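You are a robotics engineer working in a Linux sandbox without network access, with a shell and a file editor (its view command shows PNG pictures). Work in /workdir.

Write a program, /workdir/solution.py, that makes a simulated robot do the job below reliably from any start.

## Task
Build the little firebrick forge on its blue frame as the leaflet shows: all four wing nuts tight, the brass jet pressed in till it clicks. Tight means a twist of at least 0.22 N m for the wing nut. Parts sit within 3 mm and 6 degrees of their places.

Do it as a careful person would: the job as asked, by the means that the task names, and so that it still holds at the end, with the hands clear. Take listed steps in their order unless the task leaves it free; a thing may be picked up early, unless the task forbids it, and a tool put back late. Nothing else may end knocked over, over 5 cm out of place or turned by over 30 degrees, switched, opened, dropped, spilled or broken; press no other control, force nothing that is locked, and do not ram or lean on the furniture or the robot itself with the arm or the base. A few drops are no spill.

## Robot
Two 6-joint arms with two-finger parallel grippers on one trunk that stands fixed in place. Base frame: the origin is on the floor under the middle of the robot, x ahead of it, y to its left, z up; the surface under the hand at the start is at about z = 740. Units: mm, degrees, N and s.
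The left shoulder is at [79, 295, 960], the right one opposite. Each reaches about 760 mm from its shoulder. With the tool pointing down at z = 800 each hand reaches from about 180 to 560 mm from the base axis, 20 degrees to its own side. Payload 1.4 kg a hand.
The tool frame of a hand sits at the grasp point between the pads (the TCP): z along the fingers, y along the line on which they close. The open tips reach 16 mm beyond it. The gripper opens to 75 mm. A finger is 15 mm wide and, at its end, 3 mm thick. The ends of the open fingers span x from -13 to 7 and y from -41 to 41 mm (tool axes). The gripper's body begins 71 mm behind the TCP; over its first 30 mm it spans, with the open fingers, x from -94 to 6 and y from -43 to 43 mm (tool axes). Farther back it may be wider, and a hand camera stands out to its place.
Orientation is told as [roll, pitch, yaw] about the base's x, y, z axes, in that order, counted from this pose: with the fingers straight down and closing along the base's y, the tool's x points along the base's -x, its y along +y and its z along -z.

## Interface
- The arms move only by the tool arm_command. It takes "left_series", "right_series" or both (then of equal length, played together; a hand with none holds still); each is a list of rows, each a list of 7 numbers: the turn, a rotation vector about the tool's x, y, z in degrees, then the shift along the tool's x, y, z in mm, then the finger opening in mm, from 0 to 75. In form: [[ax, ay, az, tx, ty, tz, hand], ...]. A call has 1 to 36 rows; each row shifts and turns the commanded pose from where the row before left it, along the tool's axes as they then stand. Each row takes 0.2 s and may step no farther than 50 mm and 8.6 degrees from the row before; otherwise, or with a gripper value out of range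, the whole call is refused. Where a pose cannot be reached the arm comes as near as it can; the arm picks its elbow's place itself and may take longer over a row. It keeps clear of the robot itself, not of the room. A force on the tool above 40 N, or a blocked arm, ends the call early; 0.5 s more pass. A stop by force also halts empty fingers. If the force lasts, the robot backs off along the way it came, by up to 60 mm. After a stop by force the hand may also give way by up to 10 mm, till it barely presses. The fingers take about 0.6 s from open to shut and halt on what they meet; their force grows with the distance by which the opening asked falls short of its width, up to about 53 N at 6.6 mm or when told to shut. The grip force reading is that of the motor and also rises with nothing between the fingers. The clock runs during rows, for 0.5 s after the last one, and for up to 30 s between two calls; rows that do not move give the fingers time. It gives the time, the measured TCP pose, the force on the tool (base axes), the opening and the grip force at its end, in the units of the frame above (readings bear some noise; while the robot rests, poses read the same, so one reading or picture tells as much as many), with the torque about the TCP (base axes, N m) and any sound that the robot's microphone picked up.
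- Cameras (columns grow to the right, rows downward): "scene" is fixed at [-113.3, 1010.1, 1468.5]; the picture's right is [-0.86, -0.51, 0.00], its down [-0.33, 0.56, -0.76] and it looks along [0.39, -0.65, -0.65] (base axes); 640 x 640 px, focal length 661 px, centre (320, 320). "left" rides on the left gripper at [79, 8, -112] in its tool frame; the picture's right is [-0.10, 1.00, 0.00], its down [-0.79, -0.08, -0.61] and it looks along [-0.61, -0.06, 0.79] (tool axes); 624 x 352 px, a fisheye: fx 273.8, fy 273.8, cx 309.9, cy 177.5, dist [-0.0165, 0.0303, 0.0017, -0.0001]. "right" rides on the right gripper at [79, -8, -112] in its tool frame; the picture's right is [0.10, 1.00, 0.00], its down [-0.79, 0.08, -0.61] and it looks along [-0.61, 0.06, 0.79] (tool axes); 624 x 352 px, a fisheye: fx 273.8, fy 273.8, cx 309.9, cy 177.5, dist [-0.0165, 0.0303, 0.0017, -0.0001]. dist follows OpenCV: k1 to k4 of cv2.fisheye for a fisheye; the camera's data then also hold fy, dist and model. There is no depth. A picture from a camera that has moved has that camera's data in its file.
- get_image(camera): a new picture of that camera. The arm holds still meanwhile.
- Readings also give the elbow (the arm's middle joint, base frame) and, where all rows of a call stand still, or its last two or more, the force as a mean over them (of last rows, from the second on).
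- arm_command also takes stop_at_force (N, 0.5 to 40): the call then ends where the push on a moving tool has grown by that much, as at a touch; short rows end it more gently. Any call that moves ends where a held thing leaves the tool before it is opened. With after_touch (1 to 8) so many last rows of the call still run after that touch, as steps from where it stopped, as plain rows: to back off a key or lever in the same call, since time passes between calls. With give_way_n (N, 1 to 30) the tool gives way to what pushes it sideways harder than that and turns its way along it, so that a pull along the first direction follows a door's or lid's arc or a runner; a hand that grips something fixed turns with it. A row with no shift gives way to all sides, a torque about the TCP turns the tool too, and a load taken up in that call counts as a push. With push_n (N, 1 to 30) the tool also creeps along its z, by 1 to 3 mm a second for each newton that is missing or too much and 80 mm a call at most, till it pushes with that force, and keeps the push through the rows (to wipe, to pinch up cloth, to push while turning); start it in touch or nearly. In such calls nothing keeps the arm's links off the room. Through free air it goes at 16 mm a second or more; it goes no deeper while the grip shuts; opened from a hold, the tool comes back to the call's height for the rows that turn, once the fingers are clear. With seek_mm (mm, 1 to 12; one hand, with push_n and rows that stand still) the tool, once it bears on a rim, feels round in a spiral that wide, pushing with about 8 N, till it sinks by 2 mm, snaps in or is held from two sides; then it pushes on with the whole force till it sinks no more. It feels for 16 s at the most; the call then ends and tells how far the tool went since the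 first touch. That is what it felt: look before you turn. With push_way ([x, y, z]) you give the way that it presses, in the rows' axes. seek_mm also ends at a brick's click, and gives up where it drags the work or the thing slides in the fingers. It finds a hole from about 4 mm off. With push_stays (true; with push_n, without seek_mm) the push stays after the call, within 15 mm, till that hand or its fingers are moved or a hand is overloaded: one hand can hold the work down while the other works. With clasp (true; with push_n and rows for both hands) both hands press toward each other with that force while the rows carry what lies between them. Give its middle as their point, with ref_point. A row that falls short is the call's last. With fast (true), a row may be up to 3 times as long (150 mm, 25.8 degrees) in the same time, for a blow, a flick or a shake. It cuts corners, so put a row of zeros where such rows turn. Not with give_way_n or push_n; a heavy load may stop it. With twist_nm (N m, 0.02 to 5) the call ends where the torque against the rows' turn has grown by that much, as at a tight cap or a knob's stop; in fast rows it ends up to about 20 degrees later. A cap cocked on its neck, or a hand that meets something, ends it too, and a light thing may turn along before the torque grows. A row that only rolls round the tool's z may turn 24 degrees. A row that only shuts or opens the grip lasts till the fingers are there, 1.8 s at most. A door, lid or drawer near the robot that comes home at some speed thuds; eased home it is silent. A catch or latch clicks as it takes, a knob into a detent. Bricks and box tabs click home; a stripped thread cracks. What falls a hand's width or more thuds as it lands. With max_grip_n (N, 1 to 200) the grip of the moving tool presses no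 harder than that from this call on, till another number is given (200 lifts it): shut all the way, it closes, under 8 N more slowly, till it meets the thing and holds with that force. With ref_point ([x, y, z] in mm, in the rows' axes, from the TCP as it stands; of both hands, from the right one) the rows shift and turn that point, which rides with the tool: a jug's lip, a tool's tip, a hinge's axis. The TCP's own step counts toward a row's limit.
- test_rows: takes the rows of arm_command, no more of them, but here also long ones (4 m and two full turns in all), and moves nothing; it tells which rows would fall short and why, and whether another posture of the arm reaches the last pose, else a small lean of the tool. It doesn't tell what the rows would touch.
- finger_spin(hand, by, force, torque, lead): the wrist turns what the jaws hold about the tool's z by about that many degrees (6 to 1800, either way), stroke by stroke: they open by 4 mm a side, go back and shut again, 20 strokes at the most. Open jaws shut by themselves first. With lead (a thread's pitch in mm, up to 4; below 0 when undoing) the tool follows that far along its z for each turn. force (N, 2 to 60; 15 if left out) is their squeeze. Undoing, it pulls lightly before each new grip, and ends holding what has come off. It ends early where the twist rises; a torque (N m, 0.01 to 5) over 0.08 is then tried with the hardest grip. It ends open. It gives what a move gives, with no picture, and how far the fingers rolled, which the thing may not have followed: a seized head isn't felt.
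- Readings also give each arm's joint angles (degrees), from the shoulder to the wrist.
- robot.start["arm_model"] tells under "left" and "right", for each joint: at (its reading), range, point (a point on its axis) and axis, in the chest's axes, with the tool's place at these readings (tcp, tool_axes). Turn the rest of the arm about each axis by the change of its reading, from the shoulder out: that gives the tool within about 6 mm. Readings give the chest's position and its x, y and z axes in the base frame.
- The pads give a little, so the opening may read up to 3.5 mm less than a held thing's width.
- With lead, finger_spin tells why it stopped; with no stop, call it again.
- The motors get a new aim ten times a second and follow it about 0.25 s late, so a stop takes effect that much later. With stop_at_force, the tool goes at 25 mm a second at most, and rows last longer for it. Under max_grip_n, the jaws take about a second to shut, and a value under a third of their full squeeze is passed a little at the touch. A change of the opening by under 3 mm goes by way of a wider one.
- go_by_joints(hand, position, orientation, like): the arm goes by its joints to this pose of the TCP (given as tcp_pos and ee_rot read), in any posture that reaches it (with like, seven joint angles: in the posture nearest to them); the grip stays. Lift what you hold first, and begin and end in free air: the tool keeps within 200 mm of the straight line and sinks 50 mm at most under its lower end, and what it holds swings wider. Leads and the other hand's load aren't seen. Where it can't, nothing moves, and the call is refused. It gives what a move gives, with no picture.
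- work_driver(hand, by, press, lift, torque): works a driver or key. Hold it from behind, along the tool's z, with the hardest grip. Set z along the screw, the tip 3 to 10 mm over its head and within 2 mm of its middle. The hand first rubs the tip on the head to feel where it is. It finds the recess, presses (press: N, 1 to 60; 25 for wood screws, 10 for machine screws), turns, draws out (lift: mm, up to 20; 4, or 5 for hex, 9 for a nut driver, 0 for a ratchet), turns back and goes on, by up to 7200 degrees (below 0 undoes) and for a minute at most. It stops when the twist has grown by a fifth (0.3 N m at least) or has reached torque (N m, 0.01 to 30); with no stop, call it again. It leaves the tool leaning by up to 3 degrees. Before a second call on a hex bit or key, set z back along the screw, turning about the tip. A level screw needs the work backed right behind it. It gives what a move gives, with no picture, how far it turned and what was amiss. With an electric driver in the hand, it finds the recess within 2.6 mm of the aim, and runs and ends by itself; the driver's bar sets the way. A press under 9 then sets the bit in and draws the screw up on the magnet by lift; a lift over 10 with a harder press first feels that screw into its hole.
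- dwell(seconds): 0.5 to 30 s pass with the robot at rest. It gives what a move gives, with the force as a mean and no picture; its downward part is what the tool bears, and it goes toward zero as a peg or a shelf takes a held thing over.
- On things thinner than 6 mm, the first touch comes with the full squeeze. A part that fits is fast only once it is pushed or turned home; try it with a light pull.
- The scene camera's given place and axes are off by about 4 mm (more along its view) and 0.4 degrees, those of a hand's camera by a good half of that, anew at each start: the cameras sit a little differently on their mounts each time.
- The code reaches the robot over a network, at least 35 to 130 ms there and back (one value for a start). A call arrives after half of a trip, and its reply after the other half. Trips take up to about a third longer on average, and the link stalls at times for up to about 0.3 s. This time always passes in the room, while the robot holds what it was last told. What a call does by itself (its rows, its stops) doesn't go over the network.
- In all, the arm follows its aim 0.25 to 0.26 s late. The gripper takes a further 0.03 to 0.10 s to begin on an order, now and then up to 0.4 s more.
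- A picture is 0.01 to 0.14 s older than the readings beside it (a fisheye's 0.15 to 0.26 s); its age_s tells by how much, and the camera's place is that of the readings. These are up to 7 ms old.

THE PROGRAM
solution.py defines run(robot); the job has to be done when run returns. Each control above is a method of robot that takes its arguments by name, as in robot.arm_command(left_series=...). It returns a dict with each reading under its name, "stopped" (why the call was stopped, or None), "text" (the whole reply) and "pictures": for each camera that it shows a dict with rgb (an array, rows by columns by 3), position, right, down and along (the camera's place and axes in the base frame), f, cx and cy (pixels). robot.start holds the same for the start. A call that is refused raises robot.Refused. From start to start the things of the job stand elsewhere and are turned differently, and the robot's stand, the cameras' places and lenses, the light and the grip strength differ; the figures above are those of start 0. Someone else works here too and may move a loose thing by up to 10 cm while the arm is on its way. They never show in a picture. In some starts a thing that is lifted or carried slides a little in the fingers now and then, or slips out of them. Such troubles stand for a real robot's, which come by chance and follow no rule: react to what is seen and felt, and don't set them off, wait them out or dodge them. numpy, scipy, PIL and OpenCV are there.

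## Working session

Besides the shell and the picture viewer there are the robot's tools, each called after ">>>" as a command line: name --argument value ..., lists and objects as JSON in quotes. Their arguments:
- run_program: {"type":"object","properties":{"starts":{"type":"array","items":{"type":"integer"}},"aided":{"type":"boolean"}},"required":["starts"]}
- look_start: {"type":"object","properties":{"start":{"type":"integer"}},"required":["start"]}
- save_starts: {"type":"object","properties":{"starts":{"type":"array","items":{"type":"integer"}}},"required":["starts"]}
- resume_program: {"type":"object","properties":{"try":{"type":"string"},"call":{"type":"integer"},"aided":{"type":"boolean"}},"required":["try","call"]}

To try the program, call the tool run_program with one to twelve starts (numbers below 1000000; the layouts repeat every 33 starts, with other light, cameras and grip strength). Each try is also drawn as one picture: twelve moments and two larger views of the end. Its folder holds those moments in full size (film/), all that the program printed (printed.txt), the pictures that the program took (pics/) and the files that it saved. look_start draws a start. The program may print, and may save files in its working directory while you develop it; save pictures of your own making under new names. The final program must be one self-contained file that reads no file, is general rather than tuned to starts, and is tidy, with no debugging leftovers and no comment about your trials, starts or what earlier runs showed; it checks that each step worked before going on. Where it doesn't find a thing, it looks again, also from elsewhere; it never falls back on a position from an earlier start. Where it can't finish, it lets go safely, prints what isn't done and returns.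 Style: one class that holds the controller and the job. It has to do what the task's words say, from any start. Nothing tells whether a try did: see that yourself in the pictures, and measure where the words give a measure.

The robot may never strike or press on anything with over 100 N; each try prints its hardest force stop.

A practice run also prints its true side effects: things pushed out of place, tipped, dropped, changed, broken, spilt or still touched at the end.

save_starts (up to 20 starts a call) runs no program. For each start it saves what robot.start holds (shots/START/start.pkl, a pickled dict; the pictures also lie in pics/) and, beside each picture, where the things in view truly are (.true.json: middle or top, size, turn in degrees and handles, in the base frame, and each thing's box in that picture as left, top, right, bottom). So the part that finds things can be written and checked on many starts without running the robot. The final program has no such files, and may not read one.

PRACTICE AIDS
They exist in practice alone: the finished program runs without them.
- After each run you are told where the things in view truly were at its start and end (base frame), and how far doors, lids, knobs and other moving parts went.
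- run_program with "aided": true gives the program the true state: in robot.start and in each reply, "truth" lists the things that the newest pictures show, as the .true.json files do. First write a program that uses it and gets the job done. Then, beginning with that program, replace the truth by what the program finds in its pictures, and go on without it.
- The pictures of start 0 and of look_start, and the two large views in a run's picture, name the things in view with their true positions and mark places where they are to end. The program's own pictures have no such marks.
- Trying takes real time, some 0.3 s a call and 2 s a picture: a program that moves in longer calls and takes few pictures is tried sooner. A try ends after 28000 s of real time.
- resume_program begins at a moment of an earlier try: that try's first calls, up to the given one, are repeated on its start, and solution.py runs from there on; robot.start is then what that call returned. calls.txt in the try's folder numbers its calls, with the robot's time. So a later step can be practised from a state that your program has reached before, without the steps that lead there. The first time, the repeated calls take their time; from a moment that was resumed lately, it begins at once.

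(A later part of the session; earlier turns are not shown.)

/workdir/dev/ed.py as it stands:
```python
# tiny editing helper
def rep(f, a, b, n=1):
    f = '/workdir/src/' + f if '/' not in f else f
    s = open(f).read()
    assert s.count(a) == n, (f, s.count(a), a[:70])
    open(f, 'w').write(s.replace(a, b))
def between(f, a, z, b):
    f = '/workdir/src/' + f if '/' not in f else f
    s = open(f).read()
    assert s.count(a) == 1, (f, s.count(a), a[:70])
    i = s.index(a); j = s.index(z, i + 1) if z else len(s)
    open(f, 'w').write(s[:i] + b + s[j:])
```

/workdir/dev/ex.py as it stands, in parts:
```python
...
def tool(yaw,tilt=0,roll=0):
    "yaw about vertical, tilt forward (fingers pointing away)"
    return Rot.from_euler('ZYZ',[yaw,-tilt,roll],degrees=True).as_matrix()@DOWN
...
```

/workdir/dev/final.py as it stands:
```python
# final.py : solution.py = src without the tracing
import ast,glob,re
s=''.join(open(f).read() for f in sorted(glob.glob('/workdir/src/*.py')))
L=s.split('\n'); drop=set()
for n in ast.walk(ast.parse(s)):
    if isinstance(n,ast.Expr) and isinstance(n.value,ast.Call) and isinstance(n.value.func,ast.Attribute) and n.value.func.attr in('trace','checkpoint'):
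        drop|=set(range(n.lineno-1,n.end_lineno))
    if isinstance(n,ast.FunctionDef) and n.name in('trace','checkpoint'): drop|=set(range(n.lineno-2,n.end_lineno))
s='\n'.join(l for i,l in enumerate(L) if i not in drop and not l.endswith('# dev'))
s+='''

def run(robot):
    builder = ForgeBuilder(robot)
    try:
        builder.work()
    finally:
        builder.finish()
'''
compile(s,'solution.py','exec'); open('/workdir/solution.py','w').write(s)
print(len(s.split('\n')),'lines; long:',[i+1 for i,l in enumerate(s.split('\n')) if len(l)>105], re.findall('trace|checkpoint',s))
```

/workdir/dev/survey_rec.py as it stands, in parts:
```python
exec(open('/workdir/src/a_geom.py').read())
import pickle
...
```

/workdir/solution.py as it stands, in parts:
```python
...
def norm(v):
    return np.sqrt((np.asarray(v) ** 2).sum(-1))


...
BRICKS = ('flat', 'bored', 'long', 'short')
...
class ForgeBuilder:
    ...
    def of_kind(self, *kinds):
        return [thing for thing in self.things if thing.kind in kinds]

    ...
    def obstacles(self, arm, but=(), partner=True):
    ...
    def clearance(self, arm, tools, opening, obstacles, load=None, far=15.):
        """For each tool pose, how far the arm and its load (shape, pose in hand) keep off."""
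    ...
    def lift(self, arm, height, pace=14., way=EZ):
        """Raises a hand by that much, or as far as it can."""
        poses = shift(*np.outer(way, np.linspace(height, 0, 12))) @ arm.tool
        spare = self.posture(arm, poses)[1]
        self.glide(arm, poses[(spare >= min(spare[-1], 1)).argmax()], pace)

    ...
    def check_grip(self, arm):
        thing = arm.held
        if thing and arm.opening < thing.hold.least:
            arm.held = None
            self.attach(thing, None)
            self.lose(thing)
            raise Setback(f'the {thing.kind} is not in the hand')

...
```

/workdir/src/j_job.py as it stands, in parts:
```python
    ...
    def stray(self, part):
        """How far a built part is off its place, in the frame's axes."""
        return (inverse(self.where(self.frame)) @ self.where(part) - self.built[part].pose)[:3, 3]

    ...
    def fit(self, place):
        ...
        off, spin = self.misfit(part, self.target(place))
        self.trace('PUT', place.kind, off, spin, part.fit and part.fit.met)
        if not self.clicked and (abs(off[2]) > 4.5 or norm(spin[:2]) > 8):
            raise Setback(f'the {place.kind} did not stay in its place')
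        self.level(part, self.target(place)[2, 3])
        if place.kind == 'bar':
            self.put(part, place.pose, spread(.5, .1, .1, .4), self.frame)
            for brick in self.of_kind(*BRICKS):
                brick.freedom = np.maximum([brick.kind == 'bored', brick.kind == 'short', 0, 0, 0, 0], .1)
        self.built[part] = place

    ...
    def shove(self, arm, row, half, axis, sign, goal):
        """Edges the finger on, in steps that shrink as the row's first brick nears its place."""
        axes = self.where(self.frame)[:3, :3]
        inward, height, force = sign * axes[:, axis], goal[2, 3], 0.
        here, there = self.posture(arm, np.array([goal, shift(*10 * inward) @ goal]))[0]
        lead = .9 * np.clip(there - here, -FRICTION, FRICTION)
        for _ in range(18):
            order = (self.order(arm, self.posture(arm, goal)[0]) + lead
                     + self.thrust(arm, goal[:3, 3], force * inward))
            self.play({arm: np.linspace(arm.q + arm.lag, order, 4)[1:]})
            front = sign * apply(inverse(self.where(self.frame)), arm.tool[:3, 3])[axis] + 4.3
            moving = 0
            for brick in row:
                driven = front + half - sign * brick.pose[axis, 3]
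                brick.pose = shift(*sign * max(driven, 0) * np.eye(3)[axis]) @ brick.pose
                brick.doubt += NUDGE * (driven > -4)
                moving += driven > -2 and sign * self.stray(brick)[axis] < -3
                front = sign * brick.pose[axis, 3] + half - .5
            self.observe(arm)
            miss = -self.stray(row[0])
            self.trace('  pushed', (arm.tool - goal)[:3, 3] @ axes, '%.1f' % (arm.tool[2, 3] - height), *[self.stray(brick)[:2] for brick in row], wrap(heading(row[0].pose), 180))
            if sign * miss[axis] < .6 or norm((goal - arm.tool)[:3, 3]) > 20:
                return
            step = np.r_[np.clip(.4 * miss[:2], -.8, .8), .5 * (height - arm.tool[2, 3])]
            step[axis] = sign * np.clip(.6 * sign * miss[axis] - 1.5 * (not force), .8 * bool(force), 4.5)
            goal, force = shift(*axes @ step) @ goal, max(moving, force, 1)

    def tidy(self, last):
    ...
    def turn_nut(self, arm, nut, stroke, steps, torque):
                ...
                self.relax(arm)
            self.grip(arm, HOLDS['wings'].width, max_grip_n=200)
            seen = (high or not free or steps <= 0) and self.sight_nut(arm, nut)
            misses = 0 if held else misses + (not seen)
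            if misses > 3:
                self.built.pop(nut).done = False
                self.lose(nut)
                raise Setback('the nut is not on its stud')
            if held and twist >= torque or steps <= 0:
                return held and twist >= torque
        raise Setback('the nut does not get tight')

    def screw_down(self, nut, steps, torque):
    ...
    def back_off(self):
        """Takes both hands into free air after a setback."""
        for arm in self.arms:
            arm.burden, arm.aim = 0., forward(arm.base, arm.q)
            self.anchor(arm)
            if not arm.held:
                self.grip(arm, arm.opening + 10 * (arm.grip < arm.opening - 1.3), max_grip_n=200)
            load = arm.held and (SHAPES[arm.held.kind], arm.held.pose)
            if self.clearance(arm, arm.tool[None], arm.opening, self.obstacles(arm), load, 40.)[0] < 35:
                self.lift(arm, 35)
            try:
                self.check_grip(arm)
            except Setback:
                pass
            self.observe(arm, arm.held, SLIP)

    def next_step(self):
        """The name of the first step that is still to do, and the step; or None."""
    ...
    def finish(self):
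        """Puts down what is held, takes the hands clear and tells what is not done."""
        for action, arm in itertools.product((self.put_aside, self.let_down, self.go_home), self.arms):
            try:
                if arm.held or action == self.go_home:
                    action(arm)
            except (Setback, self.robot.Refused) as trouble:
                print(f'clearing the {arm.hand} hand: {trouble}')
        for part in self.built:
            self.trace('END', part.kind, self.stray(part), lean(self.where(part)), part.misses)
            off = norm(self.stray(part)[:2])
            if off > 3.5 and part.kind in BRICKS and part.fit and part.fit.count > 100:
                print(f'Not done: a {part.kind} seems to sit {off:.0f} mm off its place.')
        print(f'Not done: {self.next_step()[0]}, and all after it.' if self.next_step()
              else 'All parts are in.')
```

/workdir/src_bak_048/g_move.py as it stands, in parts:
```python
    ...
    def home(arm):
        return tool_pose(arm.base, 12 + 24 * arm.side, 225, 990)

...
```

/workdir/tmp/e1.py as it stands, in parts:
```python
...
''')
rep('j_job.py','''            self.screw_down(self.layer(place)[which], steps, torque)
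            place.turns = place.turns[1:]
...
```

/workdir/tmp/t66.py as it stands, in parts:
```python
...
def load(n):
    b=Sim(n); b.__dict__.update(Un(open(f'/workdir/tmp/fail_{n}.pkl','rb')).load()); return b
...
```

>>> resume_program --try "052_start232" --call 372 --aided true

```text
start 232: the program ran to its end; ended at 563 s after 26 calls; force stops 0; side effects: none; picture: runs/053_start232/film.png
truly, at the start (base frame, mm): forge frame middle [479.0, -22.0, 822.0], turned -94.0 degrees; flat firebrick middle [403.0, 137.0, 756.0], turned -8.0 degrees; flat firebrick middle [668.0, 4.0, 756.0], turned 91.0 degrees; flat firebrick middle [336.0, 240.0, 756.0], turned 19.0 degrees; flat firebrick middle [597.0, 160.0, 756.0], turned 10.0 degrees; flat firebrick middle [404.0, 400.0, 756.0], turned -131.0 degrees; bored firebrick middle [568.0, 315.0, 756.0], turned 108.0 degrees; long firebrick middle [559.0, -202.0, 768.0], turned -100.0 degrees; clamp bar middle [282.0, -65.0, 745.0], turned -102.0 degrees; long firebrick middle [547.0, -287.0, 768.0], turned -94.0 degrees; clamp bar middle [348.0, -30.0, 745.0], turned -89.0 degrees; short firebrick middle [753.0, -292.0, 768.0], turned -130.0 degrees; burner nozzle middle [317.0, -501.0, 763.0], turned 127.0 degrees; burner pipe middle [420.0, -361.0, 796.0], turned -89.0 degrees; air bell middle [504.0, -435.0, 765.0], turned 52.0 degrees; wing nut middle [331.0, -209.0, 749.0], turned 54.0 degrees
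truly, at the end (base frame, mm): forge frame middle [423.0, -12.0, 822.0], turned -91.0 degrees; flat firebrick middle [478.0, -13.0, 776.0], turned -92.0 degrees; flat firebrick middle [422.0, -12.0, 776.0], turned 88.0 degrees; flat firebrick middle [367.0, -12.0, 776.0], turned -92.0 degrees; flat firebrick middle [597.0, 160.0, 756.0], turned 10.0 degrees; flat firebrick middle [404.0, 400.0, 756.0], turned -132.0 degrees; bored firebrick middle [568.0, 315.0, 756.0], turned 108.0 degrees; long firebrick middle [425.0, 44.0, 820.0], turned -93.0 degrees; clamp bar middle [282.0, -65.0, 745.0], turned -102.0 degrees; long firebrick middle [423.0, -69.0, 820.0], turned -91.0 degrees; clamp bar middle [424.0, 205.0, 745.0], turned 30.0 degrees; short firebrick middle [485.0, -14.0, 820.0], turned -91.0 degrees; burner nozzle middle [317.0, -501.0, 763.0], turned 127.0 degrees; burner pipe middle [420.0, -361.0, 796.0], turned -89.0 degrees; air bell middle [504.0, -435.0, 765.0], turned 52.0 degrees; wing nut middle [331.0, -209.0, 749.0], turned 54.0 degrees
```

```bash
cd /workdir && grep -v " see " runs/053_start232/log.txt | cut -c1-140; cp -r src src_bak_054; python dev/final.py; python -m pyflakes solution.py 2>&1 | head; python - <<'E'
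import ast
s=open('/workdir/solution.py').read()
t=ast.parse(s)
print([ (n.name) for n in t.body if isinstance(n,ast.ClassDef)])
# unused locals / unused functions
import re,collections
names=collections.Counter(re.findall(r'[A-Za-z_]\w*',s))
for n in ast.walk(t):
    if isinstance(n,ast.FunctionDef):
        if names[n.name]==1: print('unused fn',n.name)
        st={x.id for x in ast.walk(n) if isinstance(x,ast.Name) and isinstance(x.ctx,ast.Store)}|{a.arg for a in n.args.args}
        ld={x.id for x in ast.walk(n) if isinstance(x,ast.Name) and isinstance(x.ctx,ast.Load)}
        if st-ld-{'_','self'}: print(n.name,st-ld-{'_','self'})
for n in t.body:
    if isinstance(n,ast.Assign):
        for x in ast.walk(n.targets[0]):
            if isinstance(x,ast.Name) and names[x.id]==1: print('unused const',x.id)
E
sed -n 1,40p solution.py; grep -n "#" solution.py | cut -c1-150
```

```text
[372 0] PUSH long 1 -2.38 right 5.88 tilt 37 [32.5 59.4 48.2 49.  29.8 52.9]
[373 542]   excess [-0.1  2.4 -3.4  1.9  0.7 -0.1]
[374 543]   then [-0.   1.2 -1.4  0.9  0.7 -0.2]
[378 547]   settle 2 [-1.1  1.   1.5] 0.14
[380 548]   pushed [ 1.7  0.  -4. ] -4.0 [-0.6  2.3] 88.63
[382 550]   pushed [-0.7 -1.8 -2.3] -0.3 [-0.4  2.1] 88.50
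[384 551]   pushed [-0.9 -0.8 -2.7] -0.5 [-0.3  2.1] 88.47
[386 553]   pushed [-1.1  0.2 -2.7] -0.3 [-0.5  1.8] 88.49
[388 554]   pushed [-1.5  1.  -3.1] -0.5 [-0.3  1.7] 88.45
[390 556]   pushed [-1.1  1.1 -2.9] -0.1 [-0.4  0.9] 88.27
[392 557]   pushed [-1.4  1.8 -3. ] -0.2 [-0.3  0.9] 88.28
[394 559]   pushed [-1.2  2.  -2.9] 0.1 [-0.3  0.5] 88.43
[397 562]   row [-0.1  0.7]
[397 562] END flat [-0.2  0.1  0.7]
[397 562] END flat [-0.6 -1.2  1. ]
[397 562] END flat [0.5 0.5 0.8]
[397 562] END long [1.2 0.4 0.7]
[397 562] END long [-0.1  0.7  0.5]
[397 562] END short [-0.5 -1.3  0.1]
2694 lines; long: [2396, 2453] []
python3.13: No module named pyflakes
['Setback', 'ForgeBuilder']
unused fn run
unused fn __init__
"""Builds the firebrick forge with two soft arms and their hand cameras.

The arms' readings are off by several degrees, so one Kalman filter estimates the errors of both
arms together with the poses of all parts, by fitting the parts' edges in every picture.
Lengths are in mm and joint angles in degrees; a pose is a 4 x 4 matrix.
"""
import itertools
from types import SimpleNamespace

import cv2
import numpy as np

cv2.setNumThreads(1)

HANDS = ('left', 'right')
EX, EY, EZ = np.eye(3)
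DEG = np.pi / 180
Record = type('Record', (SimpleNamespace,), dict(__eq__=object.__eq__, __hash__=object.__hash__))


# ---------------------------------------------------------------- poses

def norm(v):
    return np.sqrt((np.asarray(v) ** 2).sum(-1))


def unit(v):
    return v / (norm(v)[..., None] + 1e-12)


def wrap(angle, period=360):
    return (angle + period / 2) % period - period / 2


def shift(x=0., y=0., z=0.):
    T = np.tile(np.eye(4), np.broadcast(x, y, z).shape + (1, 1))
    T[..., 0, 3], T[..., 1, 3], T[..., 2, 3] = x, y, z
    return T


21:# ---------------------------------------------------------------- poses
111:# ---------------------------------------------------------------- the arms
118:STIFFNESS = np.array([80., 80., 80., 40., 10., 10.]) * DEG      # N m per degree
119:FRICTION = np.array([.25, .9, .4, .3, .35, .35])                # degrees that a moving joint trails
222:# ---------------------------------------------------------------- shapes
223:# A solid is a row: round or not, z from, z to, then middle x, y and half sizes x, y at both ends.
388:# ---------------------------------------------------------------- the parts
390:# A tone is brightness, redness and blueness: logarithms, taken against the table's wood.
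391:# A colour is how common it is, how much it scatters, and its tones from shade to full light.
409:# period: the turn after which a shape looks the same; heights: where its colour is looked for.
487:SNUG, TIGHT = .32, .5     # N m, with a margin for the joints' friction
488:# A bar that is clamped at one end only tips up, so its first nut is just started, and the two are
489:# tightened by turns till they give no more. Each turn: which nut, counted from the last, the most
490:# steps, and the torque.
496:# Sections of a finger in the tool's axes: z, far x, near x, inner y, outer y.
521:# The trunk, with the margin that the robot keeps off it.
609:# ---------------------------------------------------------------- pictures
758:# ---------------------------------------------------------------- charts of the table
814:# ---------------------------------------------------------------- the robot and its job
816:# An arm's errors: joint offsets, joint give under load, shift and lean of its foot, shift and
817:# turn of its camera, and the joints' play at the moment.
826:TRAIL = np.array([.55, 0, 0, .05, .22, .2])     # share of a joint's lag that its link adds
838:# Where the left and the right hand look from: bearing, reach, tilt and roll.
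874:    # ------------------------------------------------------------ the filter
999:    # ------------------------------------------------------------ seeing
1090:    # ------------------------------------------------------------ finding
1387:    # ------------------------------------------------------------ planning ways
1470:    # ------------------------------------------------------------ moving
1704:    # ------------------------------------------------------------ choosing holds
1852:    # ------------------------------------------------------------ picking up and putting down
2159:            if kind == 'nut' and self.whim < 2:     # seen from the side, its distance is in doubt
2201:    # ------------------------------------------------------------ the job
```

```bash
cd /workdir && sed -n '2396p;2453p' solution.py && python - <<'E'
import sys; sys.path.insert(0,'dev')
from ed import *
rep('j_job.py',"""            if self.clearance(arm, arm.tool[None], arm.opening, self.obstacles(arm), load, 40.)[0] < 35:
                self.lift(arm, 35)
            try:
                self.check_grip(arm)
            except Setback:
                pass
""","""            room = self.clearance(arm, arm.tool[None], arm.opening, self.obstacles(arm), load, 40.)[0]
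            with suppress(Setback, self.robot.Refused):
                if room < 35:
                    self.lift(arm, 35)
                self.check_grip(arm)
""")
rep('a_geom.py',"import itertools\n","import itertools\nfrom contextlib import suppress\n")
rep('j_job.py',"""                brick.freedom = np.maximum([brick.kind == 'bored', brick.kind == 'short', 0, 0, 0, 0], .1)
""","""                brick.freedom = np.r_[brick.kind == 'bored', brick.kind == 'short', np.zeros(4)].clip(.1)
""")
rep('j_job.py',"""            step[axis] = sign * np.clip(.6 * sign * miss[axis] - 1.5 * (not force), .8 * bool(force), 4.5)
""","""            step[axis] = sign * np.clip(.6 * sign * miss[axis] - 1.5 * (not force),
                                        .8 * bool(force), 4.5)
""")
E
python -c "
import numpy as np; print(np.r_['a'=='a','a'=='b',np.zeros(4)].clip(.1))"; python dev/final.py; rm -rf src_bak_054; cp -r src src_bak_054; cp solution.py tmp/solution_054.py; cat dev/fake.py | head -40; grep -n "def work" -A22 solution.py
```

```text
                brick.freedom = np.maximum([brick.kind == 'bored', brick.kind == 'short', 0, 0, 0, 0], .1)
            step[axis] = sign * np.clip(.6 * sign * miss[axis] - 1.5 * (not force), .8 * bool(force), 4.5)
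[1.  0.1 0.1 0.1 0.1 0.1]
2695 lines; long: [] []
# offline smoke test with an ideal arm and recorded pictures
import sys,pickle,numpy as np
g={}; exec(compile(open('/workdir/solution.py').read(),'/workdir/solution.py','exec'),g)
class Fake:
    Refused=KeyError
    def __init__(s):
        s.start=pickle.load(open('/workdir/shots/0/start.pkl','rb')); s.t=0
        s.T={h:g['ForgeBuilder'].read_pose(s.start,g['Record'](hand=h)) for h in('left','right')}
    def arm_command(s,**kw):
        r=dict(s.start,stopped=None)
        for h,sd in(('left',1),('right',-1)):
            for row in kw.get(h+'_series',[]):
                assert np.linalg.norm(row[:3])<8.6 and np.linalg.norm(row[3:6])<50,row
                s.T[h]=s.T[h]@g['motion'](np.r_[row[3:6],np.radians(row[:3])])
            T=s.T[h]; q=g['backward'](np.array([60,300*sd,960]),T)[0]; q[4]+=90*sd; r[h+'_joint angles']=np.insert(q*(-sd,1,1,1,sd,sd),2,0)
            R=(T@g['DOWN'])[:3,:3]; r[h+'_tcp_pos']=T[:3,3]; r[h+'_ee_rot']=np.degrees([np.arctan2(R[2,1],R[2,2]),-np.arcsin(R[2,0]),np.arctan2(R[1,0],R[0,0])])
        n=max(len(v) for k,v in kw.items() if 'series' in k); print('rows',n,[s.T[h][:3,3].round() for h in s.T]); return r
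    def get_image(s,camera): return dict(pictures=s.start['pictures'])
b=g['begin'](Fake()); b.find_frame=lambda:sys.exit(); b.survey()
2654:    def work(self):
2655-        """Does one step after another, each up to eight times."""
2656-        setbacks = {}
2657-        while self.next_step():
2658-            name, step = self.next_step()
2659-            self.whim = setbacks.get(name, 0)
2660-            try:
2661-                if self.whim and self.whim % 2 == 0:
2662-                    self.empty_hands()
2663-                if self.surveyed:
2664-                    self.find_lost()
2665-                step()
2666-            except (Setback, self.robot.Refused) as trouble:
2667-                print(f'{name}: {trouble}')
2668-                setbacks[name] = self.whim + 1
2669-                self.back_off()
2670-                if setbacks[name] == 8:
2671-                    return
2672-
2673-    def finish(self):
2674-        """Puts down what is held, takes the hands clear and tells what is not done."""
2675-        for action, arm in itertools.product((self.put_aside, self.let_down, self.go_home), self.arms):
2676-            try:
```

```bash
cd /workdir && python - <<'E'
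import sys; sys.path.insert(0,'dev')
from ed import *
rep('j_job.py',"""            if held and twist >= torque or steps <= 0:
                return held and twist >= torque
""","""            if held and twist >= torque or steps <= 0:
                nut.twist = twist
                return held and twist >= torque
""")
rep('j_job.py',"""        print(f'Not done: {self.next_step()[0]}, and all after it.' if self.next_step()
              else 'All parts are in.')
""","""        if self.next_step():
            print(f'Not done: {self.next_step()[0]}, and all after it.')
        else:
            offsets = ', '.join(f'{norm(self.stray(part)[:2]):.1f}' for part in self.built
                                if part.kind in BRICKS)
            twists = ', '.join(f'{nut.twist:.2f}' for nut in self.of_kind('nut'))
            print(f'The forge is built: the bricks are seen {offsets} mm off their places, '
                  f'the nuts took {twists} N m, and the jet is home.')
""")
E
python dev/final.py; rm -rf src_bak_054; cp -r src src_bak_054; cp solution.py tmp/solution_054.py; tail -36 solution.py
python - <<'E'
import pickle,numpy as np
g={'__name__':'s'}; exec(open('/workdir/solution.py').read(),g); exec(open('/workdir/dev/harness.py').read(),g)
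import glob
f=sorted(glob.glob('/workdir/runs/052_start223/ck_11*.pkl'))[-1]
b=g['ForgeBuilder'].__new__(g['ForgeBuilder']); b.__dict__=g['Un'](open(f,'rb')).load()
b.robot=g['Record'](Refused=KeyError); b.go_home=lambda a:None
for n in b.of_kind('nut'): n.twist=.5
b.finish()
st=pickle.load(open('/workdir/shots/24/start.pkl','rb')); print(vars(g['ForgeBuilder'](g['Record'](start=st)).table))
E
```

```text
2702 lines; long: [] []
                step()
            except (Setback, self.robot.Refused) as trouble:
                print(f'{name}: {trouble}')
                setbacks[name] = self.whim + 1
                self.back_off()
                if setbacks[name] == 8:
                    return

    def finish(self):
        """Puts down what is held, takes the hands clear and tells what is not done."""
        for action, arm in itertools.product((self.put_aside, self.let_down, self.go_home), self.arms):
            try:
                if arm.held or action == self.go_home:
                    action(arm)
            except (Setback, self.robot.Refused) as trouble:
                print(f'clearing the {arm.hand} hand: {trouble}')
        for part in self.built:
            off = norm(self.stray(part)[:2])
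            if off > 3.5 and part.kind in BRICKS and part.fit and part.fit.count > 100:
                print(f'Not done: a {part.kind} seems to sit {off:.0f} mm off its place.')
        if self.next_step():
            print(f'Not done: {self.next_step()[0]}, and all after it.')
        else:
            offsets = ', '.join(f'{norm(self.stray(part)[:2]):.1f}' for part in self.built
                                if part.kind in BRICKS)
            twists = ', '.join(f'{nut.twist:.2f}' for nut in self.of_kind('nut'))
            print(f'The forge is built: the bricks are seen {offsets} mm off their places, '
                  f'the nuts took {twists} N m, and the jet is home.')


def run(robot):
    builder = ForgeBuilder(robot)
    try:
        builder.work()
    finally:
        builder.finish()
The forge is built: the bricks are seen 0.7, 0.9, 1.6, 2.1, 1.4, 0.9, 1.0, 1.3, 1.6 mm off their places, the nuts took 0.50, 0.50, 0.50, 0.50 N m, and the jet is home.
{'front': 300.0, 'back': 850.0, 'left': 550.0, 'right': -552.7}
```

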